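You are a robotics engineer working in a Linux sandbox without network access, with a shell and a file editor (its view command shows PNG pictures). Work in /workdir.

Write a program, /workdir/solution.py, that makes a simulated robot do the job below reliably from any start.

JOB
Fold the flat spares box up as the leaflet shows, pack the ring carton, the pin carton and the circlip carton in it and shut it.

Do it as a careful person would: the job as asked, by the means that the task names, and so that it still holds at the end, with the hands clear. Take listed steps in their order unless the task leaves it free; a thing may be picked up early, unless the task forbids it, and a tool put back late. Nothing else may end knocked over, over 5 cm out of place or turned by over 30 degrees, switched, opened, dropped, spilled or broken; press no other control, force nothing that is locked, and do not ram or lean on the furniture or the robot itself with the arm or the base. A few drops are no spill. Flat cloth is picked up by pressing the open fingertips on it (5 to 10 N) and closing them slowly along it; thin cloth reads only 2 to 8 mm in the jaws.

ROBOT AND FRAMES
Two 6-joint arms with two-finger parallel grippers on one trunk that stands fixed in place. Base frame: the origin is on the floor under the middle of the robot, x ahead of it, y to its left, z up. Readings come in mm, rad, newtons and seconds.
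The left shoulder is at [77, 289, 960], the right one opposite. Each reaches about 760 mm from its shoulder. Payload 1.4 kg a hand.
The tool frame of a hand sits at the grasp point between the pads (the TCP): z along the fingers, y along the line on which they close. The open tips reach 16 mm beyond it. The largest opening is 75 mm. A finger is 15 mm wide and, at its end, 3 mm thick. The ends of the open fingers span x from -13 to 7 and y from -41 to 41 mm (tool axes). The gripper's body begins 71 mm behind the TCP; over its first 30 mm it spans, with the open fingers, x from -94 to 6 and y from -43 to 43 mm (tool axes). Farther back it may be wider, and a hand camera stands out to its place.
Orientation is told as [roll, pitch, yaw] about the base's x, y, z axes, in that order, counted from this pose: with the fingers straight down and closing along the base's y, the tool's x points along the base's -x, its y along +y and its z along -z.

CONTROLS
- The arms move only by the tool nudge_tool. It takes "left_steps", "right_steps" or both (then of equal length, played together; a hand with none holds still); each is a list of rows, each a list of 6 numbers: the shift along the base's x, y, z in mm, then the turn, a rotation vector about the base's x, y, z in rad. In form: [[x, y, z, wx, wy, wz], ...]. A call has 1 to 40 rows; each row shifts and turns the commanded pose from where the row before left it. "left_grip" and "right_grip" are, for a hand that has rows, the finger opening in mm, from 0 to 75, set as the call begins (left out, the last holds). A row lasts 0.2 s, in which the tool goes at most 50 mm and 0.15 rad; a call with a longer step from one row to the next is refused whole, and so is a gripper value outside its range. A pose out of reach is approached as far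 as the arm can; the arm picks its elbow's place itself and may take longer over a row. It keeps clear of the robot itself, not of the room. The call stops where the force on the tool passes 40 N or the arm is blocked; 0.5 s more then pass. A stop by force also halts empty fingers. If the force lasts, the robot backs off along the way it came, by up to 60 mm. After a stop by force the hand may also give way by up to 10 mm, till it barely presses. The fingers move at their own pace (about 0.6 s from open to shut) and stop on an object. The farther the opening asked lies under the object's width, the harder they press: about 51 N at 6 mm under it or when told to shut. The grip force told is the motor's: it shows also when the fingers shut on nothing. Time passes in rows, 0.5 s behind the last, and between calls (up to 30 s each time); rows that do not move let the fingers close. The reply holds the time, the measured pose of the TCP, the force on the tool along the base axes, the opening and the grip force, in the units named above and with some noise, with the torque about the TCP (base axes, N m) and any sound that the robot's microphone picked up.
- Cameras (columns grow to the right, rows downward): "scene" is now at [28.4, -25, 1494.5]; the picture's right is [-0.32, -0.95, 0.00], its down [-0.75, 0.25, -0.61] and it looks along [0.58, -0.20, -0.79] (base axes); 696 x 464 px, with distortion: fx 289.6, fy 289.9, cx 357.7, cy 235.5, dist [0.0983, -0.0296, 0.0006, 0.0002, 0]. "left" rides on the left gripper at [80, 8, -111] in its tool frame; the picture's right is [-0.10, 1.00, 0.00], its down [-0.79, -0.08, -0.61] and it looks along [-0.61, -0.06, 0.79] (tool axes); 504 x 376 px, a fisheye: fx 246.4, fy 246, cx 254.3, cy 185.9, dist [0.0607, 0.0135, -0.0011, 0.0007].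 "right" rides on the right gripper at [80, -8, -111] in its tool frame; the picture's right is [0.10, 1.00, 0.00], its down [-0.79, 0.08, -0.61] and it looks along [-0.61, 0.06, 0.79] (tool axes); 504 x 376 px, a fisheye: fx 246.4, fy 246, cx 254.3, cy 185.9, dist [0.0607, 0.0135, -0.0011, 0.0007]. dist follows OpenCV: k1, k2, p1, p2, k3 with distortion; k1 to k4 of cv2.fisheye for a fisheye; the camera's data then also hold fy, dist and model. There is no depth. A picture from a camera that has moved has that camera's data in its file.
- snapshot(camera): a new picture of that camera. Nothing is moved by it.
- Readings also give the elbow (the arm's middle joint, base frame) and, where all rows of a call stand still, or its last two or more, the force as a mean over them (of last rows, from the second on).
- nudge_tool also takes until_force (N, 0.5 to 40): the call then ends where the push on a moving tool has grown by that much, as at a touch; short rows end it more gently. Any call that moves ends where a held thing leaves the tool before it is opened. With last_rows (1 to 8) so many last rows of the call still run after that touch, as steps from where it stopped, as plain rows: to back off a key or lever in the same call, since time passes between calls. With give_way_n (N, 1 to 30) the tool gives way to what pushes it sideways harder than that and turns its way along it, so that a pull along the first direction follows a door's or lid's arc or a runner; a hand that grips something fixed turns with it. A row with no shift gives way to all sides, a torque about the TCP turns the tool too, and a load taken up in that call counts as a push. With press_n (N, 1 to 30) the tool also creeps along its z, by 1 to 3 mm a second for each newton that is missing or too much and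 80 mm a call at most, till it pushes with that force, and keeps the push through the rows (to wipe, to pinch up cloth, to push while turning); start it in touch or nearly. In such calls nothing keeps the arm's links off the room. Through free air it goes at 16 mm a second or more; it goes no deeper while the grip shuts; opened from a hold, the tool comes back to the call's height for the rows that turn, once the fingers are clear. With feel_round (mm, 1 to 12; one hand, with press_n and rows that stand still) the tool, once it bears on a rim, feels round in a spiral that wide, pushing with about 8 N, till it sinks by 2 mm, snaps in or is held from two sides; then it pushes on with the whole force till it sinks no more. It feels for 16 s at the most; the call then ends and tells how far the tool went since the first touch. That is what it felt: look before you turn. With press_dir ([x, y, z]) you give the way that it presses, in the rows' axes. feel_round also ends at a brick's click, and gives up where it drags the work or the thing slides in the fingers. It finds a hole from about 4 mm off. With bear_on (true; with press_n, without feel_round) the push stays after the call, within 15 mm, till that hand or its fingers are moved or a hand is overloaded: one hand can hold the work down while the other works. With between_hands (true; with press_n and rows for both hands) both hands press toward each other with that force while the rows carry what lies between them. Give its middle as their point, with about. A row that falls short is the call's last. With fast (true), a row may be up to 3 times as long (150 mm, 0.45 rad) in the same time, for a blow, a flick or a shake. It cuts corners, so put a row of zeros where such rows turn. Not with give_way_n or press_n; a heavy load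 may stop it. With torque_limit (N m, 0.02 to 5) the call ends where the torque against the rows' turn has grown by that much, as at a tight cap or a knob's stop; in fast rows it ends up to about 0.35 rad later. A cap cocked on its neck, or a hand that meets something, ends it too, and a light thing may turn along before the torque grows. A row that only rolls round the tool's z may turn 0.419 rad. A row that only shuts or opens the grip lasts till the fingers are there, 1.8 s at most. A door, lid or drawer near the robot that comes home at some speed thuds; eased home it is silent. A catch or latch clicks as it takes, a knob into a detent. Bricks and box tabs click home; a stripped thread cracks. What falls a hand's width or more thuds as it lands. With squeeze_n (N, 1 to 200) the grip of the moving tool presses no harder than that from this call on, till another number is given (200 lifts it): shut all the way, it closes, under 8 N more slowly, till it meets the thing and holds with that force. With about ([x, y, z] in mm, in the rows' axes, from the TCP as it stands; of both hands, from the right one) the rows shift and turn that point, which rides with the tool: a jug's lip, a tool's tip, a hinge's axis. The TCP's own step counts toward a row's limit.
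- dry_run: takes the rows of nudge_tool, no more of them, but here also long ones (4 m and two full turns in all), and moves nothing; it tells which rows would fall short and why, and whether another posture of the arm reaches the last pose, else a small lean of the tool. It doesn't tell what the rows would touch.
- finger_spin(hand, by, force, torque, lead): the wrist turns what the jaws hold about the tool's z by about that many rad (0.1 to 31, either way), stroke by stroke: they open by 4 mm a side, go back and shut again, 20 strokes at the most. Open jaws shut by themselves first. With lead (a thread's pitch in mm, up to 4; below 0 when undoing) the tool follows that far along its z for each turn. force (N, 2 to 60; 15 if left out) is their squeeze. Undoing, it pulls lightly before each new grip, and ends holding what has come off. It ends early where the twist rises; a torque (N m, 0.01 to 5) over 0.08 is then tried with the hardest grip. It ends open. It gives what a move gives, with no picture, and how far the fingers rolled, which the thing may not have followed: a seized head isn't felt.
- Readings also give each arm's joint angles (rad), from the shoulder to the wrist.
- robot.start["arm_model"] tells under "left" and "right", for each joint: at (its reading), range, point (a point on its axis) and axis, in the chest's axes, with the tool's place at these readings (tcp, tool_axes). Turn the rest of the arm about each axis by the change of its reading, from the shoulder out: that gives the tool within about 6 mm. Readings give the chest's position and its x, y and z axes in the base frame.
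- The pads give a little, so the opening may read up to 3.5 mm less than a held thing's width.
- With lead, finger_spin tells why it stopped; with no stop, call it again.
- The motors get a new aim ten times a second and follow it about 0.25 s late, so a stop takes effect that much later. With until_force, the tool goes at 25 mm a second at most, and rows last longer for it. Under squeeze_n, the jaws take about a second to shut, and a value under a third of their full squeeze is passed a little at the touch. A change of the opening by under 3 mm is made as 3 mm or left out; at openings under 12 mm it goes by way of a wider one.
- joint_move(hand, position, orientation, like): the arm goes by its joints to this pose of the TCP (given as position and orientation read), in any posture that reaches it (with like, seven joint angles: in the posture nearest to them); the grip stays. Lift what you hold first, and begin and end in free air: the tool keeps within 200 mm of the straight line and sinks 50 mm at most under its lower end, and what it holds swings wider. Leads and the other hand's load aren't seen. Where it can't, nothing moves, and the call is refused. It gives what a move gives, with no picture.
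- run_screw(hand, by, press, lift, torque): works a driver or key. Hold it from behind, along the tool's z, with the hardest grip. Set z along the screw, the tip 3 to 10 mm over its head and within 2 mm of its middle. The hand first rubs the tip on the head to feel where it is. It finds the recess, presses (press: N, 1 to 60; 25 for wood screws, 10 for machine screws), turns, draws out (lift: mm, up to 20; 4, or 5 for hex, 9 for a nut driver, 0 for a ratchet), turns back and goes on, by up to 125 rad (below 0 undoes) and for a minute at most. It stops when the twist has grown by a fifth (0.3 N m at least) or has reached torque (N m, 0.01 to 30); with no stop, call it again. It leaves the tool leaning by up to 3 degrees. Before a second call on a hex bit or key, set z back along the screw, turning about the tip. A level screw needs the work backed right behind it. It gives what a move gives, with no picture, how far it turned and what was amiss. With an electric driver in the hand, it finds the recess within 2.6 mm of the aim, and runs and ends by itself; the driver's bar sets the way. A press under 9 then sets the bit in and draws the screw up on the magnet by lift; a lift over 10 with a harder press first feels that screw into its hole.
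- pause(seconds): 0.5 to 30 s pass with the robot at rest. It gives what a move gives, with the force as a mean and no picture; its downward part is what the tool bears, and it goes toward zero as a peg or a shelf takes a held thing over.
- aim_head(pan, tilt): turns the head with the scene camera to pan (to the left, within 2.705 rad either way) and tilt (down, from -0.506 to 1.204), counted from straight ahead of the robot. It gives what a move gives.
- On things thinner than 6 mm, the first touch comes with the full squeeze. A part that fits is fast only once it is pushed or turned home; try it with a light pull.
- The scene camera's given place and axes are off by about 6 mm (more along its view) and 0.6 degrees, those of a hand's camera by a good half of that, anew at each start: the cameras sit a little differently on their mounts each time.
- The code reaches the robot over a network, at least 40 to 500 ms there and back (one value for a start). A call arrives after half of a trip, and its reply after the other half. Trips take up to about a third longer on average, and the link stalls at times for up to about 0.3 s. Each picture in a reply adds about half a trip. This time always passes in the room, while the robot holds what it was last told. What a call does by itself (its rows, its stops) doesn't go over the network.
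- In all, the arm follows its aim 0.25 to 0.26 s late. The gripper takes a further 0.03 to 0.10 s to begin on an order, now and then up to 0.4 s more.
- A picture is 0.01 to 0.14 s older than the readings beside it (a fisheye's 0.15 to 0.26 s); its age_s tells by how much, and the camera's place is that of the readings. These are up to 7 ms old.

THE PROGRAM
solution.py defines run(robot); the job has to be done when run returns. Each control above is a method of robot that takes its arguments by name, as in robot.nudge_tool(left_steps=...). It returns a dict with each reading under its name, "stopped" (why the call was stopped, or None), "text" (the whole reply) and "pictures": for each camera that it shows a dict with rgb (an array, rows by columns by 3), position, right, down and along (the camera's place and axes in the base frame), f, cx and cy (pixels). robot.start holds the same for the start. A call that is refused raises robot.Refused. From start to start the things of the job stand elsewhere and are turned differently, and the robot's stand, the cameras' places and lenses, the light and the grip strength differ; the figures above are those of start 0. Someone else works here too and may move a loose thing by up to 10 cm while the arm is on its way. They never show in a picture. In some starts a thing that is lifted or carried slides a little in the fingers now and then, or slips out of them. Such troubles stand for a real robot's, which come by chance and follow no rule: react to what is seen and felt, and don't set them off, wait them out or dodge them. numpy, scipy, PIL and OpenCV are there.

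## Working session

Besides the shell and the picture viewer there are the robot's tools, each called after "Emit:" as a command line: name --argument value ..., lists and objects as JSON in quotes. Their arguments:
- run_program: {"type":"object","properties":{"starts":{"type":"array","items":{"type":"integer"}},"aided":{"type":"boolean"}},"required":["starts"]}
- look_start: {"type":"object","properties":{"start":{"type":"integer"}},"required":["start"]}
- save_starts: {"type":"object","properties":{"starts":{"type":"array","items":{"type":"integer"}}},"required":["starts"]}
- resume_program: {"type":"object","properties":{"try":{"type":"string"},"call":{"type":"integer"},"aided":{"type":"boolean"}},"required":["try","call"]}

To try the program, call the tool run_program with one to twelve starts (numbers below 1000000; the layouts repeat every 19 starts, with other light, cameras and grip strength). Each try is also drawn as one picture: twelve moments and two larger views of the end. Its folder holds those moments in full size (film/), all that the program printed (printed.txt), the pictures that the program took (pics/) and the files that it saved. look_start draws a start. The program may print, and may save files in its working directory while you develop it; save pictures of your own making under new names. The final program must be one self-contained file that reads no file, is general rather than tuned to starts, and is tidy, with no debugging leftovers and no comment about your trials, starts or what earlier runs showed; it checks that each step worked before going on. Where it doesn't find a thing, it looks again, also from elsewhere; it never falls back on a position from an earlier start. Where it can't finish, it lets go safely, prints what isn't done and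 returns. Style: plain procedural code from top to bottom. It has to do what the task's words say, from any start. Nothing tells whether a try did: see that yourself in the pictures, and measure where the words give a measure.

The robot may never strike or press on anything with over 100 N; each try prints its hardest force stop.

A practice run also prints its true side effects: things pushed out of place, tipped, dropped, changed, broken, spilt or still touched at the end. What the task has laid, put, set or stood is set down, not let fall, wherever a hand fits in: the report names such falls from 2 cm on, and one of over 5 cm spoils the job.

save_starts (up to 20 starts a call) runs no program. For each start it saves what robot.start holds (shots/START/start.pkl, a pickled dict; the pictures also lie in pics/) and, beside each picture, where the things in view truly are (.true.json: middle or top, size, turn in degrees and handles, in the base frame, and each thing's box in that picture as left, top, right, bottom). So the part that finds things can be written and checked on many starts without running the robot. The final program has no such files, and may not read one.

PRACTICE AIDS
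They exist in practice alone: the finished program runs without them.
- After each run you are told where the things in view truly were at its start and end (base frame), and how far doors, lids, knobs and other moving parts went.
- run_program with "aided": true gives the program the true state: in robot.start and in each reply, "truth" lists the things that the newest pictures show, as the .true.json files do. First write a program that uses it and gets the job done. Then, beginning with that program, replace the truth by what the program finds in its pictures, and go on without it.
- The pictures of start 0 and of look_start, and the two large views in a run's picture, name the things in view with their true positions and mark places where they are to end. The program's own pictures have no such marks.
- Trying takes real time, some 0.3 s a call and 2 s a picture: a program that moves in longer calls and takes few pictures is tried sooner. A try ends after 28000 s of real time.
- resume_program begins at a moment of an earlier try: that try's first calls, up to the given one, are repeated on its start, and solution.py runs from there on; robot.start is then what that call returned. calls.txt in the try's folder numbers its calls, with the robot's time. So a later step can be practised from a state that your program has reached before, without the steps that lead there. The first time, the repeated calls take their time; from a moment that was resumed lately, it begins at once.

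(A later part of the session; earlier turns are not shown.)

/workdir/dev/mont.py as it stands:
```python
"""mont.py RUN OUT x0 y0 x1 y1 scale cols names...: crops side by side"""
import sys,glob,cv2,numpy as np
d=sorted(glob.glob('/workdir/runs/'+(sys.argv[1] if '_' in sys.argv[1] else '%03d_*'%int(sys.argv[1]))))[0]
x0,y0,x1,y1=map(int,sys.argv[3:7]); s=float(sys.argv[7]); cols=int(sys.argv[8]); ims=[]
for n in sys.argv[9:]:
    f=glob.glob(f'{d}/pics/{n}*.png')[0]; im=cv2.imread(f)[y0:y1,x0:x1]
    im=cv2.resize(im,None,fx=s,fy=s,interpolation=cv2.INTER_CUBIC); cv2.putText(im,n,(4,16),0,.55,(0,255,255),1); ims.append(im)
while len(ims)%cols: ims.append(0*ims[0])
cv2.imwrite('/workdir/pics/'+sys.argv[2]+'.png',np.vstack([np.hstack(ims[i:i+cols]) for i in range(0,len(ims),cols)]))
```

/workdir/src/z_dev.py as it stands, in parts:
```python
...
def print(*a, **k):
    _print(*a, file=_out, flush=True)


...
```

```bash
cd /workdir && cat src/g_fold.py
```

```text
# ---------------------------------------------------------------- bending creases

VERBOSE = False
CREASE_MOMENT = 0.92  # N mm for each mm of crease, while it yields
WIDE = 75.0
KEPT_SHARE = 0.58     # of the angle at which a crease is held for some seconds


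def crease_moment(name):
    panel = PANELS[INDEX[name]]
    on_crease = panel.corners[np.abs((panel.corners - panel.point[:2]) @ panel.way[:2]) < 0.1]
    return CREASE_MOMENT * np.linalg.norm(on_crease[0] - on_crease[-1])


def lever(name, spot):
    """Distance on the flat blank from a crease to a spot."""
    panel = PANELS[INDEX[name]]
    return (spot - panel.point[:2]) @ panel.way[:2]


def folded(job, angles):
    """The panels' poses with some creases at other angles. Keys are panel names."""
    folds = job.x[FOLDS].copy()
    for name, angle in angles.items():
        folds[INDEX[name] - 1] = angle
    return panel_poses(box_pose(job.x), folds)


def tool_choices(toward, tilts, leans, twists, sift=True):
    """Rotations whose fingertips tilt toward a heading and lean across it (degrees)."""
    tilt, lean, twist = grid_points(tilts, leans, twists).T * DEG
    rots = spin(2, toward) @ spin(1, -tilt) @ spin(0, lean) @ spin(2, twist) @ DOWN
    return rots[rots[:, 2, 2] < -0.62] if sift else rots


def heading_of(way):
    return np.arctan2(way[1], way[0])


def through(job, hand, points, rot, tip, forces=None, brace=None, **options):
    """Takes the tool's point tip through points, one for each row, while the holding hand bears the forces brace."""
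    points = np.asarray(points, float)
    path = (points - rot @ tip, np.repeat(rot[None], len(points), 0))
    helper, beside = job.arms[OTHER[hand]], {}
    if brace is not None and helper.holds is not None:
        level = np.asarray(brace) * [-0.6, -0.6, 0]
        beside[OTHER[hand]] = helper.hold_aim + push_offset(OTHER[hand], helper.q, level[:, None])[:, 0]
    if follow(job, {hand: path}, pushes=None if forces is None else {hand: np.asarray(forces)}, beside=beside, **options):
        raise Failed(f"the {hand} hand was stopped at the box")


def between(table, at):
    """Rows of a table at fractional indices."""
    return np.stack([np.interp(at, np.arange(len(table)), column) for column in table.T], -1)


def push_along(job, plan, track, stride, most, stray):
    """Pushes a panel along a track, a stride (mm) at a time, and harder (by most N at most) while the finger trails.

    The track has points of the plan's tip, the forces there and the panel's normals. It ends where the finger
    is more than stray off the track. Returns the index reached and the last force.
    """
    fine = np.linspace(0, len(track.points) - 1, 400)
    points = between(track.points, fine)
    length = np.r_[0, np.cumsum(np.linalg.norm(np.diff(points, axis=0), axis=1))]
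    at, extra, steer, stalls = 0, 0.0, np.zeros(3), 0
    for _ in range(int(length[-1] / stride) + 8):
        goal = min(np.searchsorted(length, length[at] + stride), len(fine) - 1)
        rows = np.linspace(fine[at], fine[goal], 5)[1:]
        forces = between(track.forces, rows) + extra * between(track.normals, rows) + steer
        through(job, plan.hand, between(track.points, rows), plan.rot, plan.tip, forces, forces)
        here = tip_place(job, plan.hand, plan.tip)
        before, at = at, np.linalg.norm(points - here, axis=1).argmin()
        if VERBOSE: print('      %.0f/%.0f of %.0f off' % (length[at], length[goal], length[-1]), (here - points[at]) @ box_pose(job.x)[1], 'extra %.1f' % extra, trs())
        stalled = length[at] < length[before] + 1
        stalls = stalls + (stalled and (extra >= most or length[at] > length[-1] - 5))
        if np.linalg.norm(here - points[at]) > stray or length[at] > length[-1] - 1.5 or stalls > 1:
            break
        extra = np.clip(extra + 0.13 * (length[goal] - length[at] - 1) + 0.6 * stalled, -1, most)
        steer = np.clip(steer + track.steering * (points[at] - here), -2, 2)
    return fine[at], forces[-1]


def pad_foot(rots, inward):
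    """For open fingers, the outer of which stands on the table: the tool's point at the foot of its pad."""
    sides = -np.sign(rots[:, :, 1] @ inward)
    points = np.einsum("nij,nkj->nki", rots, claw_points(WIDE, [1]) * np.stack([1 + 0 * sides, sides, 1 + 0 * sides], 1)[:, None])
    heights = points[..., 2] - points[..., 2].min(1, keepdims=True)
    rows = np.arange(len(rots))
    pick = np.where(heights <= 2.5, points @ inward, -np.inf).argmax(1)
    return np.einsum("nji,nj->ni", rots, points[rows, pick] - heights[rows, pick, None] * EZ)


def lift_arc(job, lift, spot, angles):
    """The track of an edge's lower corner through angles of its crease, with the stages and the ways out."""
    angles = np.asarray(angles, float)
    stages = [folded(job, {lift.crease: angle}) for angle in angles]
    points = np.array([place(poses[INDEX[lift.panel]], [*spot, -HALF_CARD]) for poses in stages])
    axes = np.array([poses[INDEX[lift.crease]][1] for poses in stages])
    ways, normals = axes @ PANELS[INDEX[lift.crease]].way, axes[..., 2]
    need = crease_moment(lift.crease) / lever(lift.crease, spot)
    bending = need * np.interp(angles - angles[0], [0, 0.2, 0.6], [0, 1, 1.15])
    thrust = 2.5 + (1.9 + 0.3 * min(job.variety, 2)) * need + 0 * angles
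    if points[0, 2] > table_height(job) + 3.5:
        thrust = np.interp(angles, [0.4, 1.0], [1.5 + 0.9 * need, 1.0 + 0.2 * need])
    return SimpleNamespace(stages=stages, points=points, ways=ways, normals=normals, steering=0.0,
                           depth=np.clip(points[0, 2] - table_height(job), 0, 11),
                           forces=bending[:, None] * normals - thrust[:, None] * ways)


def plan_lift(job, lift):
    options = []
    for spot in lift.spots:
        arc = lift_arc(job, lift, spot, fold(job, lift.crease) + lift.rise * np.array([0, 0, 0.35, 0.7, 1]))
        stages, points, ways, forces = arc.stages, arc.points - arc.depth * EZ, arc.ways, arc.forces
        points[0], forces[0] = points[0] + 10 * ways[0] + 20 * EZ, 0
        askew = np.repeat([0, -10, 10], 88) * DEG
        choices = np.concatenate([tool_choices(heading_of(-ways[0]) + a, [6, 9, 14, 20], np.arange(-45, 46, 9), [90, 270], False)
                                  for a in askew[::88]])
        tips = pad_foot(choices, -ways[0])
        rots = np.repeat(choices[:, None], len(points), 1)
        positions = points - np.einsum("nkij,nj->nki", rots, tips)
        for hand in HANDS:
            rated = path_costs(job, hand, positions, rots, WIDE, stages, forces, [lift.panel])
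            rated.costs += (0.3 * (askew[rated.keep] != 0) + 2 * (1 + choices[rated.keep, 2, 2])
                            + 5 * np.abs(choices[rated.keep, 2, 1]))
            options += [SimpleNamespace(hand=hand, cost=rated.costs[i], balls=rated.balls[i], aimed=rated.aimed[i],
                                        rot=choices[rated.keep[i]], tip=tips[rated.keep[i]], at=spot,
                                        points=points[1:], forces=forces[1:]) for i in best_few(rated, 5)]
    return pair_up(job, options, lift.support, stages[1:])


def touch_down(job, hand, point, rot, tip):
    """Lowers a fingertip at a point of the table till it sinks no more. Returns whether it met anything."""
    through(job, hand, [point + up * EZ for up in (13, 8, 4, 1, -2)], rot, tip, rest=1)
    for depth in (6, 10, 14):
        before = tip_place(job, hand, tip)[2]
        through(job, hand, [point - (depth - 2) * EZ, point - depth * EZ], rot, tip)
        if VERBOSE: print('      down', depth, (tip_place(job, hand, tip) - point) @ box_pose(job.x)[1])
        if before - tip_place(job, hand, tip)[2] < 1.0 and tip_place(job, hand, tip)[2] > point[2] - depth + 4:
            return True
    return False


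def meet_edge(job, plan, arc):
    """Sets the outer fingertip down beside an edge and slides it home. Returns where it is, from the edge."""
    hand, rot, tip = plan.hand, plan.rot, plan.tip
    foot, out = arc.points[0] - arc.depth * EZ, unit(arc.ways[0] * [1, 1, 0])
    if arc.depth > 10:
        through(job, hand, [foot + 8 * out + up * EZ for up in (14, 6, 2, 0)], rot, tip)
        on_table = False
    else:
        on_table = touch_down(job, hand, foot + 6 * out, rot, tip)
    here = tip_place(job, hand, tip)
    share = np.linspace(0, 1, 11)[1:, None]
    goal = np.r_[foot[:2], here[2] if on_table else max(here[2], foot[2] - 9)]
    forces = np.minimum(1.6 * share, 1) * (arc.forces[0] if on_table else -2.5 * out)
    down = np.interp(share, [0, 0.5, 1], [2.5, 2.5, 0.5] if arc.depth < 3.5 else [1.5, 0.5, -0.5]) * EZ * on_table
    through(job, hand, here + np.minimum(1.6 * share, 1) * (goal - here), rot, tip, forces - down, forces)
    print('      slid', on_table, (tip_place(job, hand, tip) - foot) @ box_pose(job.x)[1])
    miss = tip_place(job, hand, tip) - arc.points[0]
    return miss - max(miss @ out - 2, 0) * out


def lift_edge(job, lift):
    """Pushes the pad of an open finger against a low edge and carries it up by friction."""
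    plan = plan_lift(job, lift)
    describe(job, plan)
    hand, rot, tip = plan.hand, plan.rot, plan.tip
    take_hold(job, plan)
    arc = lift_arc(job, lift, plan.at, [fold(job, lift.crease)])
    travel(job, hand, at_tip(arc.points[0] + 8 * unit(arc.ways[0] * [1, 1, 0]) + 20 * EZ, rot, tip), WIDE)
    glance(job, hand)
    angles = fold(job, lift.crease) + lift.rise * np.linspace(0, 1, 13)
    arc = lift_arc(job, lift, plan.at, angles)
    arc.points = arc.points + meet_edge(job, plan, arc)
    reached, force = push_along(job, plan, arc, 10 if arc.depth < 3.5 else 15, 2.5, 6)
    take_reply(job, job.robot.pause(seconds=2))
    back = between(arc.points, reached * np.array([1, 0.9, 0.75, 0.6]))
    out = unit(arc.ways[0] * [1, 1, 0])
    leaving = [*back[:2], back[2] + 2 * out, back[3] + 9 * out, back[3] + 12 * out + 12 * EZ, back[3] + 12 * out + 28 * EZ]
    fading = np.outer([0.55, 0.25, 0, 0, 0, 0], force)
    through(job, hand, leaving, rot, tip, fading, fading, free=True)
    expect(job, lift.crease, max(angles[0], 0.6 * np.interp(reached, np.arange(13), angles) - 0.12), 8 * DEG)
    glance(job, hand)


def touch_positions(rots, points, edge_point, outward, push, depth):
    """Tool positions at which the finger (its points) reaches depth past a panel's edge and just touches it,
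    and how far from its end it touches."""
    along = np.cross(outward, push)
    axis = rots[..., 2] - (rots[..., 2] @ along)[:, None] * along
    inward = np.where((axis @ push < 0)[:, None], unit(axis), -outward)
    sideways = np.cross(along, -inward)
    cloud = turned(rots, points)
    deep, lead = np.einsum("cnj,cj->cn", cloud, inward), np.einsum("cnj,cj->cn", cloud, sideways)
    deepest = deep.max(1)
    counted = deep > deepest[:, None] - depth
    lead = np.where(counted, lead, -np.inf)
    near = np.exp((lead - lead.max(1, keepdims=True)) / 0.7)
    middle = (near * (cloud @ along)).sum(1) / near.sum(1)
    short = deepest - (near * deep).sum(1) / near.sum(1)
    return (edge_point + inward * (depth - deepest)[:, None] - sideways * (lead.max(1) + HALF_CARD)[:, None]
            - along * middle[:, None]), short


def stroke_stages(job, stroke, count):
    """The panels' poses at even steps of a stroke, and the size of its push at each."""
    angles = np.array([list(key.values()) for key in stroke.keys])
    length = np.r_[0, np.cumsum(np.abs(np.diff(angles, axis=0)).max(1) + 1e-6)]
    steps = np.linspace(0, length[-1], count)
    stages = [folded(job, {name: np.interp(s, length, angles[:, k]) for k, name in enumerate(stroke.keys[0])})
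              for s in steps]
    return stages, np.interp(steps, length, stroke.pushes)


def stroke_path(job, stroke, spot, rots, points, stages, sizes):
    """Tool positions and forces (candidate, stage) of a push on a panel."""
    positions, forces, shorts = [], [], []
    for poses, size in zip(stages, sizes):
        origin, axes = poses[INDEX[stroke.panel]]
        outward, push = axes @ stroke.outward, axes[:, 2]
        position, short = touch_positions(rots, points, place((origin, axes), [*spot, 0]), outward, push, stroke.depth)
        low = position[:, 2] + turned(rots, points[points[:, 2] == 16])[..., 2].min(1) - table_height(job)
        positions.append(position + np.maximum(4 - low, 0)[:, None] * EZ)
        slant = -(rots[..., 2] @ push) / np.maximum(-(rots[..., 2] @ outward) - 0.15, 0.01)
        forces.append(size * (push - np.clip(slant + 0.3, 0, stroke.thrust)[:, None] * outward))
        shorts.append(short)
    return np.stack(positions, 1), np.stack(forces, 1), np.stack(shorts, 1)


def entry_shift(stroke, stages, rots):
    """From where the finger first touches to where it waits, clear of the panel."""
    push = stages[0][INDEX[stroke.panel]][1][:, 2]
    across = push - (rots[..., 2] @ push)[..., None] * rots[..., 2]
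    return -9 * unit(across * [1, 1, 0])


def plan_stroke(job, stroke):
    stages, sizes = stroke_stages(job, stroke, 5)
    normals = np.array([poses[INDEX[stroke.panel]][1][:, 2] for poses in stages])
    choices = tool_choices(heading_of(normals.sum(0)), np.arange(-42, 43, 14), np.arange(-42, 43, 14), np.arange(0, 360, 30))
    points = claw_points(0)[::3]
    options = []
    for spot in stroke.spots:
        contacts = np.array([place(poses[INDEX[stroke.panel]], [*spot, 0]) for poses in stages])
        for hand in getattr(stroke, "hands", HANDS):
            near = choices[motor_joints(job, hand, contacts[2] - choices @ TIP, choices)[1] > -0.15]
            if len(near) == 0:
                continue
            positions, forces, shorts = stroke_path(job, stroke, spot, near, points, stages, sizes)
            waiting = positions[:, :1] + entry_shift(stroke, stages, near)[:, None] + 25 * EZ
            rated = path_costs(job, hand, np.concatenate([waiting, positions], 1),
                               np.repeat(near[:, None], len(stages) + 1, 1), 0, stages[:1] + stages,
                               np.concatenate([0 * waiting, forces], 1), [stroke.panel], FINGER_SIDE != 0)
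            near, positions, forces = near[rated.keep], positions[rated.keep], forces[rated.keep]
            reach = np.linalg.norm(positions + (near @ TIP)[:, None] - contacts, axis=-1)
            rated.costs += (1.5 * (1 + near[:, 2, 2]) + 0.12 * ((reach / stroke.depth - 1) ** 2).sum(1)
                            + 2 * np.maximum(-(near[:, :, 2] @ normals[:2].T) - 0.85, 0).sum(1)
                            + stroke.by_tip * shorts[rated.keep, :2].mean(1) / stroke.depth)
            options += [SimpleNamespace(hand=hand, cost=rated.costs[i], balls=rated.balls[i], aimed=rated.aimed[i],
                                        rot=near[i], tip=np.zeros(3), at=spot, points=contacts, forces=forces[i])
                        for i in best_few(rated, 6)]
    return pair_up(job, options, stroke.support, stages)


def play_stroke(job, stroke):
    """Pushes a panel round with the shut fingers, holds it till the crease has set, and lets it come back."""
    plan = plan_stroke(job, stroke)
    describe(job, plan)
    hand, rot = plan.hand, plan.rot
    take_hold(job, plan)
    for last in (False, True):
        stages, sizes = stroke_stages(job, stroke, 20)
        positions, forces, _ = (a[0] for a in stroke_path(job, stroke, plan.at, rot[None], claw_points(0), stages, sizes))
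        waiting = positions[0] + entry_shift(stroke, stages, rot)
        if not last:
            travel(job, hand, (waiting + 25 * EZ, rot), 0)
            glance(job, hand)
    normals = np.array([poses[INDEX[stroke.panel]][1][:, 2] for poses in stages])
    forces *= np.minimum(np.arange(1, len(stages) + 1) / 3, 1)[:, None]
    through(job, hand, [waiting + 22 * EZ, waiting + 12 * EZ, waiting + 4 * EZ, waiting, positions[0]], rot, plan.tip)
    track = SimpleNamespace(points=positions, forces=forces, normals=normals, steering=0.08)
    reached, force = push_along(job, plan, track, stroke.stride, stroke.extra, 14)
    take_reply(job, job.robot.pause(seconds=4))
    print('      held', trs())
    back = np.linspace(reached, stroke.back * reached, 10)[1:]
    fading = (force @ between(normals, reached)) * np.linspace(0.7, -0.3, len(back)).clip(0)
    leaving = between(positions, back[-1]) - 5 * between(normals, back[-1]) * [1, 1, 0]
    fading = np.vstack([fading[:, None] * between(normals, back), np.zeros((3, 3))])
    through(job, hand, [*between(positions, back), leaving, leaving + 12 * EZ, leaving + 26 * EZ], rot, plan.tip,
            fading, fading, free=True)
    glance(job, hand)


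def roll_track(job, stages, sizes, u):
    """The track on which a fingertip curls the inner front wall over."""
    poses = [stage[INDEX["inner"]] for stage in stages]
    normals = np.array([pose[1][:, 2] for pose in poses])
    points = np.array([place(pose, [u, -158, -HALF_CARD]) for pose in poses])
    back = np.clip(normals @ box_pose(job.x)[1][:, 1], 0, 1)[:, None]
    return SimpleNamespace(points=points - normals * back * (2.5 + 3 * back ** 4), normals=normals,
                           forces=sizes[:, None] * normals, steering=0.1)


def roll_front(job, stroke):
    """Curls the inner front wall over with one finger of the open hand."""
    inward = box_pose(job.x)[1][:, 1]
    stages, sizes = stroke_stages(job, stroke, 6)
    choices = tool_choices(heading_of(inward), [0], np.arange(-45, 46, 7.5), [90, 270], False)
    tips = lowest_point(choices) * [1, 0, 1] + np.sign(choices[:, :, 1] @ inward)[:, None] * EY * stroke.opening / 2
    tips[np.abs(choices[:, 2, 0]) < 0.01, 0] = TIP[0]
    options = []
    for u in (0, -12, 12):
        track = roll_track(job, stages, sizes, u)
        rots = np.repeat(choices[:, None], len(stages), 1)
        positions = track.points - np.einsum("nkij,nj->nki", rots, tips)
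        for hand in HANDS:
            rated = path_costs(job, hand, positions, rots, stroke.opening, stages, track.forces, ["inner", "rim"], FINGER_SIDE != 0)
            rated.costs += 3 * (1 + choices[rated.keep, 2, 2]) + 0.01 * abs(u)
            options += [SimpleNamespace(hand=hand, cost=rated.costs[i], balls=rated.balls[i], aimed=rated.aimed[i],
                                        rot=choices[rated.keep[i]], tip=tips[rated.keep[i]], at=u,
                                        points=track.points, forces=track.forces) for i in best_few(rated, 5)]
    plan = pair_up(job, options, "floor", stages)
    describe(job, plan)
    hand, rot, tip = plan.hand, plan.rot, plan.tip
    take_hold(job, plan)
    travel(job, hand, at_tip(plan.points[0] - 14 * inward + 20 * EZ, rot, tip), stroke.opening)
    glance(job, hand)
    track = roll_track(job, *stroke_stages(job, stroke, 30), plan.at)
    through(job, hand, [track.points[0] - a * inward + b * EZ for a, b in ((14, 10), (12, 0), (5, 0), (0, 0))], rot, tip)
    plan.f = push_along(job, plan, track, 14, stroke.extra, 16)[1]
    return plan
```

```bash
cd /workdir && cat src/z_dev.py dev/common.py dev/x4.py dev/y4.py; ls runs
```

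```text
# ---------------------------------------------------------------- DEV HARNESS
import pickle, copy, base64, time, traceback
np.set_printoptions(precision=1, suppress=True, linewidth=200)
DEV = SimpleNamespace(calls=0, log=[], truth={}, views=[], npic=0)


_out = open('out.txt', 'w')
_print = print


def print(*a, **k):
    _print(*a, file=_out, flush=True)


class Proxy:
    def __init__(self, robot):
        self._r = robot
        self.start = robot.start
        self.Refused = robot.Refused

    def __getattr__(self, name):
        f = getattr(self._r, name)

        def call(**kw):
            DEV.calls += 1
            r = f(**kw)
            if name == 'snapshot':
                DEV.truth = {}
            for t in r.get('truth', []) or []:
                DEV.truth[t['name'].replace('flat spares box ', '')] = t
            DEV.log.append((DEV.calls, name, kw, {k: v for k, v in r.items() if k != 'pictures'}))
            if name != 'snapshot':
                extra = [l for l in r['text'].split('\n') if not l.startswith(('clock', 'left_', 'right_', 'chest', 'head pan', 'left joints', 'right joints', 'stops so far'))]
                if extra:
                    print('   [%d]' % DEV.calls, ' | '.join(extra)[:260])
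            return r
        return call


TRUE_NAMES = ['left side', 'left front ear', 'left back ear', 'right side', 'right front ear', 'right back ear', 'front wall', 'wall top', 'inner wall', 'back wall', 'lid', 'lid flap', 'left lid wing', 'right lid wing']
SHORT = ['s-', 'fe-', 'be-', 's+', 'fe+', 'be+', 'fr', 'rim', 'in', 'bk', 'lid', 'flp', 'w-', 'w+']


def frozen(job):
    return {k: copy.deepcopy(v) for k, v in vars(job).items() if k not in ('robot', 'reply')}


def show(job, label=''):
    t = DEV.truth
    s = '%4d %-14s' % (DEV.calls, label)
    s += ' box %.0f %.0f %.1f y%.1f' % (*job.x[:3], job.x[5] / DEG)
    if 'flat spares box' in t:
        b = t['flat spares box']
        s += ' (%.0f %.0f %.0f y%.0f t%.0f)' % (*b['centre'], b['yaw'], b['tilt'])
    for n, k, a in zip(TRUE_NAMES, SHORT, job.x[FOLDS] / DEG):
        tr = t.get(n, {}).get('now')
        if abs(a) > 1 or (tr and abs(tr) > 1):
            s += ' %s %.0f' % (k, a) + ('/%.0f' % tr if tr is not None else '')
    print(s)


_new_view = new_view


def new_view(job, name, picture):
    ok, buf = cv2.imencode('.png', picture['rgb'])
    DEV.views.append((DEV.calls, name, {k: v for k, v in picture.items() if k != 'rgb'}, buf, frozen(job), dict(DEV.truth)))
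    return _new_view(job, name, picture)


def ckpt(job, label):
    pickle.dump((DEV.calls, frozen(job)), open('ckpt_%s.pkl' % label, 'wb'))
    print('--- %s at call %d, clock %.0f' % (label, DEV.calls, job.reply.get('clock', 0)))


def dev_job(robot):
    robot = Proxy(robot)
    if RESUME is None:
        return new_job(robot), None
    label, blob = RESUME
    DEV.calls, state = pickle.loads(base64.b64decode(blob))
    return SimpleNamespace(robot=robot, reply=robot.start, **state), label


def run(robot):
    job, label = dev_job(robot)
    try:
        for name, step in DEV_STEPS:
            if label is not None and name != label:
                continue
            label = None
            ckpt(job, name)
            step(job)
        ckpt(job, 'end')
    except Exception:
        print(traceback.format_exc(limit=-4))
    finally:
        pickle.dump((DEV.log, DEV.views), open('log.pkl', 'wb'))
def tipbox(job,h,T=TIP): return local(box_pose(job.x),tip_place(job,h,T))
def tr(name): return DEV.truth.get(TRUE_NAMES[SHORT.index(name)],{}).get('now',np.nan)
def tb(): return DEV.truth['flat spares box']['centre']+[DEV.truth['flat spares box']['yaw'],DEV.truth['flat spares box']['tilt']]
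def wait(job,s): take_reply(job,job.robot.pause(seconds=s))
def cheat(job):
    for n,k in zip(TRUE_NAMES,PANELS[1:]):
        t=DEV.truth.get(n,{}).get('now')
        if t is not None: expect(job,k.name,t*DEG,1*DEG)
def trs(): return ' '.join('%s %.0f'%(k,tr(k)) for k in SHORT if abs(tr(k))>1.5)+(' TILT %.0f'%tb()[4] if 'flat spares box' in DEV.truth and tb()[4]>1 else '')
def glance(job,hand):
    pic=take_picture(job,hand); cheat(job); loosen(job,2.5); v=new_view(job,hand,pic); fit=fit_box(job,v)
    if fit.count>=25 and fit.share>.5: absorb_fit(job,fit)
    cheat(job); b=tb() if 'flat spares box' in DEV.truth else [0]*5
    print('%4d %s %.2f/%d box %.0f %.0f %.1f y%.1f (%.0f %.0f y%.0f)'%(DEV.calls,hand[0],fit.share,fit.count,*job.x[:3],job.x[5]/DEG,b[0],b[1],b[3]),trs())
def describe(job,p):
    if p is None: print('   no plan'); return
    B=box_pose(job.x)[1]
    print('   plan',p.hand,'cost %.2f total %.2f'%(p.cost,p.total),'at',p.at,'z',(B.T@p.rot[:,2]*100).round(),'x',(B.T@p.rot[:,0]*100).round(),'hold',getattr(p,'spot',[0,0])[:2],(B.T@p.hold_rot[:,2]*100).round())
def known(job):
    job.leaflet=(unit([1,0,-.25]),unit([1,0,-.25])@[job.x[0]+250,0,740]); job.random=np.random.default_rng(0); job.variety=0
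    for c,n,kw,r in DEV.log+[(0,0,0,job.robot.start)]:
        for t in r.get('truth',[]) or []:
            if 'carton' in t['name'] and t['name'] not in job.obstacles: job.obstacles[t['name']]=(np.array(t['centre']),np.hypot(*t['size'][:2])/2)
def go(job,plan,p,f,rows=5,label=''):
    h=plan.hand; B=box_pose(job.x); here=tip_place(job,h,plan.tip); goal=in_box(job,p); f=B[1]@np.array(f,float)
    f0=getattr(plan,'f',f); s=np.linspace(0,1,rows+1)[1:,None]; F=f0+s*(f-f0); plan.f=f
    through(job,h,here+s*(goal-here),plan.rot,plan.tip,F,F)
    print('   ',label,'aim',np.array(p,float),'F',B[1].T@f,'at',tipbox(job,h,plan.tip),trs())
def snap(job,*names):
    for n in names: take_picture(job,n)
def raise_side(job,s):
    name='side'+TAG[s]; spots=[np.array([s*144.6,v]) for v in (0,-45,45)]; job.variety=0
    for k in range(7):
        now=fold(job,name)
        if now>76*DEG: return
        try:
            if now<28*DEG: lift_edge(job,SimpleNamespace(crease=name,panel=name,spots=spots,rise=(36 if now<4*DEG else 68)*DEG,support='floor'))
            else: play_stroke(job,SimpleNamespace(panel=name,keys=[{name:now},{name:140*DEG}],pushes=[3,3.4],spots=spots,outward=s*EX,depth=11,by_tip=0,stride=18,thrust=1,extra=3,back=.25,support='floor'))
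        except Failed as e:
            print('FAILED',e); [stand_off(job,h) for h in HANDS]; glance(job,'right')
        if fold(job,name)<now+3*DEG: job.variety+=1
    raise Failed('side')
def sides(job):
    known(job)
    for s in (-1,1): raise_side(job,s)
def ears(job):
    for end,sv in (('front',-1),('back',1)):
        for s in (-1,1):
            name=end+' ear'+TAG[s]; wall='side'+TAG[s]; top=132*DEG
            for k in range(2):
                w=fold(job,wall); now=fold(job,name)
                keys=[{name:now,wall:w},{name:now+20*DEG,wall:max(w,88*DEG) if now<40*DEG else w},{name:max(90*DEG,now+25*DEG),wall:w},{name:top,wall:w-5*DEG}]
                play_stroke(job,SimpleNamespace(panel=name,keys=keys,pushes=[.9]*4,spots=[np.array([s*141,sv*(68.3+46)])],outward=s*EX,depth=27,by_tip=3,stride=24,thrust=0,extra=1.2,back=.3,support='floor'))
                if fold(job,name)>65*DEG: break
                top+=10*DEG
DEV_STEPS=[('survey',survey),('sides',sides),('ears',ears)]
def restand(job):
    for s in (-1,1):
        name='side'+TAG[s]; now=fold(job,name)
        play_stroke(job,SimpleNamespace(panel=name,keys=[{name:now},{name:92*DEG}],pushes=[1,1.5],spots=[np.array([s*144.6,v]) for v in (0,-30,30)],outward=s*EX,depth=11,by_tip=0,stride=24,thrust=0,extra=1,back=.25,support='floor'))
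def frontlift(job):
    spots=[np.array([u,-170.6]) for u in (0,-15,15)]
    for k in range(4):
        now=fold(job,'front')
        if now>30*DEG: return
        lift_edge(job,SimpleNamespace(crease='front',panel='inner',spots=spots,rise=(36 if now<4*DEG else 55)*DEG,support='floor'))
def snap(job,*names):
    for n in names: take_picture(job,n)
def roll(job):
    f=fold(job,'front'); K=lambda a,b,c:dict(front=a*DEG,rim=b*DEG,inner=c*DEG)
    plan=roll_front(job,SimpleNamespace(keys=[K(f/DEG,0,0),K(90,6,5),K(92,30,20),K(90,60,35),K(88,80,50)],pushes=[.5,2.3,4.5,5,5],opening=66))
    snap(job,'left','right','scene'); job.plan=plan
DEV_STEPS+=[('restand',restand),('frontlift',frontlift),('roll',roll)]
def pry_poses(anchor, rots, sides, axis, tilts, opening):
    """Tool poses (candidate, step) that tilt about the inner fingertip, which stands on anchor."""
    rots = turn(np.outer(tilts, axis)) @ rots[:, None]
    tips = lowest_point(rots[:, 0]) * [1, 0, 1] - sides[:, None] * EY * (opening / 2 + 1.5)
    return anchor - np.einsum("nkij,nj->nki", rots, tips), rots, tips

def pry_pushes(rots, tips, way, lifts, press, thrust):
    inner = np.einsum("nkij,nj->nki", rots, tips - TIP)
    outer = np.einsum("nkij,nj->nki", rots, tips * [1, -1, 1] - TIP)
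    down = -press * EZ - thrust * way
    up = -np.asarray(lifts)[:, None] * rots[..., 2]
    return np.concatenate([down + up, np.cross(inner, down) + np.cross(outer, up)], -1)

def pry(job, name, spot, top=22, press=16, thrust=3, sq=14):
    panel = PANELS[INDEX[name]]; need = crease_moment(name) / lever(name, spot)
    def geometry():
        B = box_pose(job.x)[1]; way, axis = B @ panel.way, B @ panel.axis
        edge = place(present_panels(job)[INDEX[name]], [*spot, 0])
        anchor = edge - (WIDE + 1.5 - 7) * way; anchor[2] = job.x[2] + HALF_CARD
        return way, axis, anchor
    way, axis, anchor = geometry()
    choices = tool_choices(heading_of(-way), [0], np.arange(-40, 41, 8), [90, 270], False)
    sides = np.sign(choices[:, :, 1] @ way)
    tilts = np.array([-2.3, top / 2, top]) * DEG
    positions, rots, tips = pry_poses(anchor, choices, sides, axis, tilts, WIDE)
    pushes = pry_pushes(rots, tips, way, [0, need, need], press, thrust)
    best = None
    for hand in HANDS:
        rated = path_costs(job, hand, positions, rots, WIDE, [present_panels(job)] * 3, pushes, [name], FINGER_SIDE != 0)
        rated.costs += 3 * (1 + choices[rated.keep, 2, 2])
        if len(rated.costs) and (best is None or rated.costs.min() < best[0]): best = rated.costs.min(), hand, rated.keep[rated.costs.argmin()]
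    cost, hand, k = best; print('   pry', name, hand, cost, choices[k][:, 2] @ box_pose(job.x)[1])
    travel(job, hand, (positions[k, 0] + 30 * EZ, rots[k, 0]), WIDE); glance(job, hand)
    way, axis, anchor = geometry()
    def step(tilts, lifts, presses, thrusts, grip, ups=0, **kw):
        n = len(tilts)
        positions, rots, tips = pry_poses(anchor, choices[k:k+1], sides[k:k+1], axis, np.array(tilts) * DEG, (job.arms[hand].opening + grip) / 2)
        pushes = np.array([pry_pushes(rots[:, i:i+1], tips, way, [lifts[i]], presses[i], thrusts[i])[0, 0] for i in range(n)])
        follow(job, {hand: (positions[0] + np.outer(ups + np.zeros(n), EZ), rots[0])}, {hand: grip}, pushes={hand: pushes}, **kw)
        o = job.arms[hand].opening; t = tips[0] * [1, 0, 1]
        a, b = tipbox(job, hand, t - sides[k] * EY * o / 2), tipbox(job, hand, t + sides[k] * EY * o / 2)
        print('      tilt', tilts[-1], 'grip %.0f/%.1f %.1fN' % (grip, o, job.reply[hand + '_grip_force']), 'in', a, 'out', b, 'tilt %.0f' % (np.arcsin((b - a)[2] / max(o,abs((b-a)[2]))) / DEG), trs().split('in 98')[-1])
        return a
    high = fold(job, name) > 8 * DEG
    step([-2.3] * 7, [0, 0, 0, 0, -2, -4, -6], [0, 0, 0, 1, 4, 9, press], [0] * 7, WIDE, [20, 10, 4, 0, 0, 0, 0])
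    step([-2.3] * 6, [-6, -6, -6, -5, -4, -2], [press] * 6, [0] * 6, WIDE - 16, squeeze_n=sq)
    step(np.linspace(-2.3, top, 7)[1:].round(1), [need] * 6, [press] * 6, [0] * 6, job.arms[hand].opening - (36 if high else 16))
    wait(job, 2); print('         ',trs()[-30:])
    step([top, top - 4, top - 8, top - 12, top - 14, top-14, top-14], [1, 0, 0, 0, 0,0,0], [press, press, 8, 3, 0,0,0], [0]*7, WIDE, [0, 0, 0, 0, 4, 20, 45], squeeze_n=200)
    glance(job, hand)
def wings(job):
    park(job,'right')
    for name,spot in (('flap',[0,292.]),('wing+',[131.4,195]),('wing-',[-131.4,195])):
        for k in range(2): pry(job,name,np.array(spot),sq=17 if name=='flap' else 13,press=18)
DEV_STEPS=[('wings',wings)]
002_start0
003_start4
004_start4
005_start0
006_start7
007_start4
008_start4
009_start4
010_start4
011_start4
012_start4
013_start4
014_start4
015_start4
016_start4
017_start4
018_start4
019_start4
020_start4
021_start4
022_start4
023_start4
024_start4
025_start4
026_start13
026_start2
026_start4
026_start6
027_start4
028_start2
028_start4
028_start6
029_start2
030_start2
031_start11
031_start4
031_start6
032_start11
032_start4
033_start4
034_start11
034_start4
035_start4
036_start4
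037_start4
038_start4
039_start4
040_start4
041_start4
042_start4
043_start4
044_start4
045_start4
046_start4
```

```bash
cd /workdir && ls pics runs/046_start4 runs/046_start4/film runs/046_start4/pics | head -80; cat runs/046_start4/printed.txt | tail -30; cat runs/044_start4/solution.py | tail -30
```

```text
pics:
m1.png
tops.png

runs/046_start4:
calls.txt
ckpt_end.pkl
ckpt_wings.pkl
film
film.png
log.pkl
out.txt
pics
printed.txt
solution.py

runs/046_start4/film:
00_689s.png
01_689s.png
02_727s.png
03_727s.png
04_727s.png
05_727s.png
06_766s.png
07_766s.png
08_766s.png
09_766s.png
10_774s.png
11_774s.png

runs/046_start4/pics:
380_right.json
380_right.png
383_left.json
383_left.png
389_left.json
389_left.png
391_left.json
391_left.png
397_left.json
397_left.png
399_left.json
399_left.png
406_left.json
406_left.png
408_left.json
408_left.png
414_left.json
414_left.png
416_left.json
416_left.png
422_left.json
422_left.png
424_left.json
424_left.png
431_left.json
431_left.png
def glance(job,hand):
    pic=take_picture(job,hand); cheat(job); loosen(job,2.5); v=new_view(job,hand,pic); fit=fit_box(job,v)
    if fit.count>=25 and fit.share>.5: absorb_fit(job,fit)
    cheat(job); b=tb() if 'flat spares box' in DEV.truth else [0]*5
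    print('%4d %s %.2f/%d box %.0f %.0f %.1f y%.1f (%.0f %.0f y%.0f)'%(DEV.calls,hand[0],fit.share,fit.count,*job.x[:3],job.x[5]/DEG,b[0],b[1],b[3]),trs())
def describe(job,p):
    if p is None: print('   no plan'); return
    B=box_pose(job.x)[1]
    print('   plan',p.hand,'cost %.2f total %.2f'%(p.cost,p.total),'at',p.at,'z',(B.T@p.rot[:,2]*100).round(),'x',(B.T@p.rot[:,0]*100).round(),'hold',getattr(p,'spot',[0,0])[:2],(B.T@p.hold_rot[:,2]*100).round())
def known(job):
    job.leaflet=(unit([1,0,-.25]),unit([1,0,-.25])@[job.x[0]+250,0,740]); job.random=np.random.default_rng(0); job.variety=0
    for c,n,kw,r in DEV.log+[(0,0,0,job.robot.start)]:
        for t in r.get('truth',[]) or []:
            if 'carton' in t['name'] and t['name'] not in job.obstacles: job.obstacles[t['name']]=(np.array(t['centre']),np.hypot(*t['size'][:2])/2)
def go(job,plan,p,f,rows=5,label=''):
    h=plan.hand; B=box_pose(job.x); here=tip_place(job,h,plan.tip); goal=in_box(job,p); f=B[1]@np.array(f,float)
    f0=getattr(plan,'f',f); s=np.linspace(0,1,rows+1)[1:,None]; F=f0+s*(f-f0); plan.f=f
    through(job,h,here+s*(goal-here),plan.rot,plan.tip,F,F)
    print('   ',label,'aim',np.array(p,float),'F',B[1].T@f,'at',tipbox(job,h,plan.tip),trs())
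def snap(job,*names):
    for n in names: take_picture(job,n)


def rim(job):
    h='right'; rot=job.plan.rot; p=SimpleNamespace(hand=h,rot=rot,tip=lowest_point(rot))
    travel(job,h,at_tip(in_box(job,[0,-67,75]),rot,p.tip),0); glance(job,h)
    go(job,p,[0,-67,56],[0,0,0])
    for F in (2,6,12,20,28,0): go(job,p,[0,-67,50],[0,0,-F]); wait(job,1)
    go(job,p,[0,-67,90],[0,0,0]); glance(job,h)
DEV_STEPS=[('rim',rim)]
```

View /workdir/start0/pics/000_scene.png

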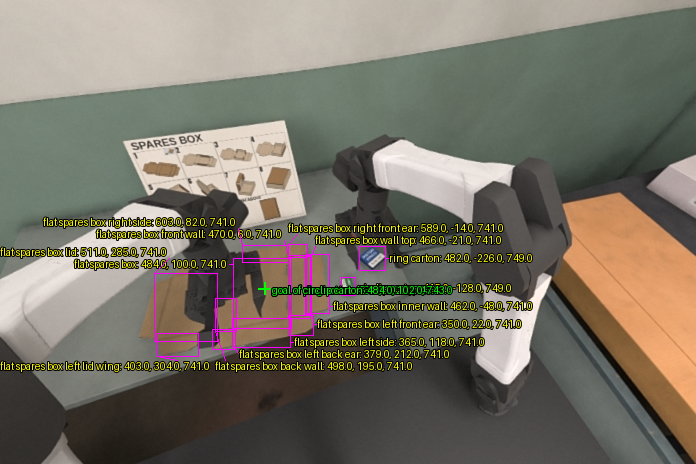

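View /workdir/runs/046_start4/film/11_774s.png

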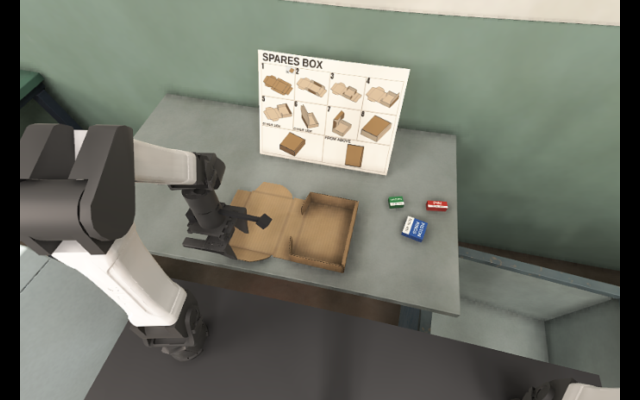

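```bash
cd /workdir && ls runs/002_start0/pics runs/003_start4/pics | head -60; cat runs/042_start4/solution.py | tail -16; cat dev/y2.py; ./p 046 200
```

```text
runs/002_start0/pics:
000_left.json
000_left.png
000_right.json
000_right.png
000_scene.json
000_scene.png
003_left.json
003_left.png
006_left.json
006_left.png
008_left.json
008_left.png
010_left.json
010_left.png
013_left.json
013_left.png
015_left.json
015_left.png
018_left.json
018_left.png
020_left.json
020_left.png
024_scene.json
024_scene.png

runs/003_start4/pics:
000_left.json
000_left.png
000_right.json
000_right.png
000_scene.json
000_scene.png
003_left.json
003_left.png
            if tipbox(job,h,plan.tip)[2]<42: return
            wait(job,6); print('   ',tipbox(job,h,plan.tip),trs())
        p=tipbox(job,h,plan.tip); go(job,plan,[0,-35,p[2]+4],[0,0,0],label='ease'); wait(job,1); print('        ',tipbox(job,h,plan.tip),trs())
def finish(job):
    plan=job.plan; h=plan.hand
    for a in (30,45,60):
        a*=DEG; n=np.array([0,-np.sin(a),-np.cos(a)])
        go(job,plan,np.array([0,-64.5+32*np.cos(a),48.1-32*np.sin(a)])-2*n,n*7)
    p=tipbox(job,h,plan.tip)
    for g in (50,35,22,14,0):
        pos,rot=tool_pose(job,h); mid=in_box(job,[p[0],-68,16]); tip=plan.tip*[1,0,1]
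        follow(job,{h:line((pos,rot),at_tip(mid+box_pose(job.x)[1][:,1]*(-g/2+10 if g>20 else 0),plan.rot,tip),tip=tip,rows=4)},{h:g},rest=2,squeeze_n=30)
        print('   grip',g,job.reply[h+'_grip_width'],job.reply[h+'_grip_force'],tipbox(job,h,tip),trs())
    follow(job,{h:line(tool_pose(job,h),tool_pose(job,h),rows=3)},{h:40})
    stand_off(job,h,70); glance(job,h); park(job,'left'); glance(job,h); snap(job,'left','right','scene')
DEV_STEPS=[('capture',capture),('finish',finish)]
def snap(job,*names):
    for n in names: take_picture(job,n)
def hardfold(job):
    known(job)
    for s in (1,-1):
        name='side'+TAG[s]; now=fold(job,name); fe,be='front ear'+TAG[s],'back ear'+TAG[s]
        K=lambda a,e:{name:a,fe:e*DEG,be:e*DEG}
        play_stroke(job,SimpleNamespace(panel=name,keys=[K(now,0),K(134*DEG,0),K(147*DEG,-6),K(160*DEG,-12)],pushes=[2,3.4,11,12],spots=[np.array([s*144.6,v]) for v in (0,-45,45)],outward=s*EX,depth=11,by_tip=0,stride=18,thrust=1,extra=5,back=.25,support='floor'))
def ears(job):
    for end,sv in (('front',-1),('back',1)):
        for s in (-1,1):
            name=end+' ear'+TAG[s]; wall='side'+TAG[s]; top=142*DEG
            for k in range(2):
                w=fold(job,wall); now=fold(job,name)
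                keys=[{name:now,wall:w},{name:max(30*DEG,now+10*DEG),wall:min(w,92*DEG)},{name:max(90*DEG,now+25*DEG),wall:min(w,91*DEG)},{name:top,wall:min(w,88*DEG)}]
                play_stroke(job,SimpleNamespace(panel=name,keys=keys,pushes=[.9,1.3,1.2,1],spots=[np.array([s*141,sv*(68.3+46)])],outward=s*EX,depth=30,by_tip=3,stride=24,thrust=0,extra=2,back=.4,support='floor'))
                if fold(job,name)>72*DEG: break
                top+=5*DEG
VERBOSE=True
DEV_STEPS=[('hard',hardfold),('ears',ears)]
== 046_start4
--- wings at call 324, clock 689
   pry flap left 0.0 [ 0. -0. -1.]
 327 l 0.97/133 box 378 128 741.6 y0.5 (371 135 y2) s- 89 be- 75 s+ 89 be+ 78 rim 81 in 98
      tilt -2.3 grip 75/74.9 0.0N in [ -3.8 224.1   3. ] out [ -3.9 298.9   0.4] tilt -2 
      tilt -2.3 grip 59/68.6 15.3N in [ -3.  226.    2.4] out [ -3.4 294.5  -0.1] tilt -2 
      tilt 22.0 grip 53/58.8 6.8N in [ 11.7 229.4   3.4] out [ 11.5 283.3  26.9] tilt 23  flp 43
           89 be+ 78 rim 81 in 98 flp 16
      tilt 8 grip 75/74.9 0.0N in [  6.3 218.8  47.9] out [  6.3 293.   58.3] tilt 8  flp 16
 333 l 0.64/84 box 377 127 741.6 y0.9 (372 134 y2) s- 89 be- 75 s+ 89 be+ 78 rim 81 in 98 flp 16
   pry flap left 0.0 [ 0. -0. -1.]
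 335 l 0.95/129 box 378 128 741.5 y1.1 (372 134 y2) s- 89 be- 75 s+ 89 be+ 78 rim 81 in 98 flp 16
      tilt -2.3 grip 75/74.6 0.2N in [  1.4 221.1   1.5] out [  1.  295.6  -1. ] tilt -2  flp 16
      tilt -2.3 grip 59/69.4 14.9N in [  0.4 222.9  -1.2] out [ -0.1 292.2  -3.3] tilt -2  flp 16
      tilt 22.0 grip 33/54.0 5.5N in [ 16.4 227.5   2.6] out [ 16.1 277.1  23.8] tilt 23  flp 62
           89 be+ 78 rim 81 in 98 flp 42
      tilt 8 grip 75/74.9 0.1N in [  5.8 212.4  47.1] out [  6.2 286.6  57.3] tilt 8  flp 27
 341 l 0.32/39 box 378 128 741.5 y1.1 (372 114 y2) s- 89 be- 75 s+ 89 be+ 78 rim 81 in 98 flp 27
   pry wing+ left 0.9737439766285447 [ 0.  -0.3 -1. ]
 343 l 1.00/86 box 381 108 741.5 y1.6 (372 114 y2) s- 89 be- 75 s+ 89 be+ 78 in 98 flp 27
      tilt -2.3 grip 75/74.9 0.0N in [ 63.6 190.5   1.7] out [138.4 189.8  -1.2] tilt -2  flp 27
      tilt -2.3 grip 59/63.8 12.2N in [ 64.4 190.7  -1.5] out [128.2 190.6  -4.1] tilt -2  flp 27
      tilt 22.0 grip 48/47.3 0.1N in [ 66.6 190.8  -0.1] out [110.4 190.3  17.6] tilt 22  flp 27
           89 be+ 78 rim 81 in 98 flp 27
      tilt 8 grip 75/74.9 0.1N in [ 64.5 196.2  49.2] out [138.4 196.2  61. ] tilt 9  flp 27
 349 l 0.99/70 box 381 111 741.5 y0.7 (372 117 y2) s- 89 be- 75 s+ 89 be+ 78 rim 81 in 98 flp 27
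   pry wing+ left 1.477445227380732 [ 0.  -0.4 -0.9]
 351 l 1.00/105 box 377 111 741.5 y1.1 (372 117 y2) s- 89 be- 75 s+ 89 be+ 78 rim 81 in 98 flp 27
      tilt -2.3 grip 75/74.9 0.0N in [ 62.3 192.6   2. ] out [137.1 191.4  -1. ] tilt -2  flp 27
      tilt -2.3 grip 59/68.2 12.7N in [ 62.5 192.8  -1.3] out [130.6 192.4  -3.6] tilt -2  flp 27
      tilt 22.0 grip 52/51.6 0.0N in [ 65.1 194.6  -0.1] out [113.2 194.   18.5] tilt 21  flp 27
           89 be+ 78 rim 81 in 98 flp 27
      tilt 8 grip 75/74.6 0.0N in [ 64.2 195.7  49. ] out [137.9 195.7  60.6] tilt 9  flp 27
 357 l 0.85/76 box 381 112 741.5 y0.4 (373 118 y2) s- 89 be- 75 s+ 89 fe+ 90 be+ 78 in 98 flp 27
   pry wing- left 0.0 [ 0. -0. -1.]
 359 l 1.00/88 box 379 112 741.5 y0.6 (373 118 y2) s- 89 fe- 90 be- 75 s+ 89 be+ 78 in 98 flp 27
      tilt -2.3 grip 75/74.2 0.0N in [-69.9 193.1   0.7] out [-144.1  194.    -0.8] tilt -1  flp 27
      tilt -2.3 grip 59/61.9 15.8N in [-69.6 194.1   1.5] out [-131.4  195.3   -0.2] tilt -2  flp 27
      tilt 22.0 grip 46/56.9 6.7N in [-68.7 205.5   1.8] out [-120.8  206.5   24.6] tilt 24  flp 27 w- 41
          + 89 be+ 78 in 98 flp 27 w- 15
      tilt 8 grip 75/74.6 0.1N in [-47.1 197.5  47.9] out [-121.2  197.6   56.2] tilt 6  flp 27 w- 15
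 365 l 0.93/83 box 377 108 741.6 y0.5 (375 115 y2) s- 89 fe- 90 be- 75 s+ 89 be+ 78 in 98 flp 27 w- 15
   pry wing- left 0.0 [ 0. -0. -1.]
 367 l 0.98/86 box 383 109 741.4 y0.7 (375 115 y2) s- 89 fe- 90 be- 75 s+ 89 be+ 78 in 98 flp 27 w- 15
      tilt -2.3 grip 75/74.4 0.0N in [-67.2 192.1   0. ] out [-141.6  192.9   -2.2] tilt -2  flp 27 w- 15
      tilt -2.3 grip 59/65.8 15.1N in [-65.3 191.6   2. ] out [-131.   192.8    0.3] tilt -1  flp 27 w- 16
      tilt 22.0 grip 30/44.2 0.0N in [-71.8 204.7   2.1] out [-112.1  205.    20.3] tilt 24  flp 27 w- 49
          + 89 be+ 78 in 98 flp 27 w- 42
      tilt 8 grip 75/74.6 0.0N in [-44.  196.4  47.9] out [-118.2  196.7   55.9] tilt 6  flp 27 w- 25
 373 l 0.92/77 box 384 102 741.5 y-2.9 (384 107 y-2) s- 89 fe- 90 be- 75 s+ 89 be+ 78 in 98 flp 27 w- 25
--- end at call 373, clock 774
```

```bash
cd /workdir && python3 -c "
from PIL import Image
im=Image.open('runs/002_start0/pics/024_scene.png'); print(im.size)
im=Image.open('runs/046_start4/film/11_774s.png').crop((250,40,420,180)).resize((1190,980),Image.LANCZOS); im.save('pics/m1.png')
"; python3 dev/mont.py 002 m2 0 0 504 376 0.5 4 003_left 006_left 008_left 010_left 013_left 015_left 018_left 020_left
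```

```text
(696, 464)
```

View /workdir/pics/m2.png

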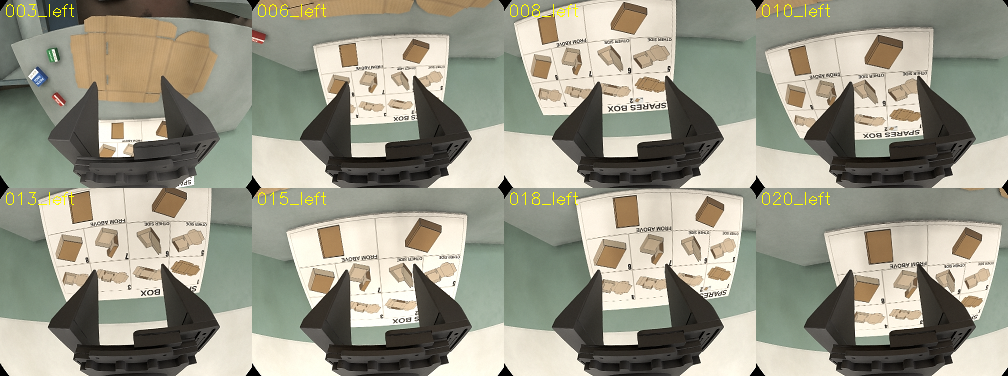

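```bash
cd /workdir && python3 -c "
from PIL import Image
im=Image.open('runs/002_start0/pics/013_left.png').crop((90,0,440,240)).rotate(180).resize((1225,840),Image.LANCZOS); im.save('pics/m1.png')
"
```

```text
(no output)
```

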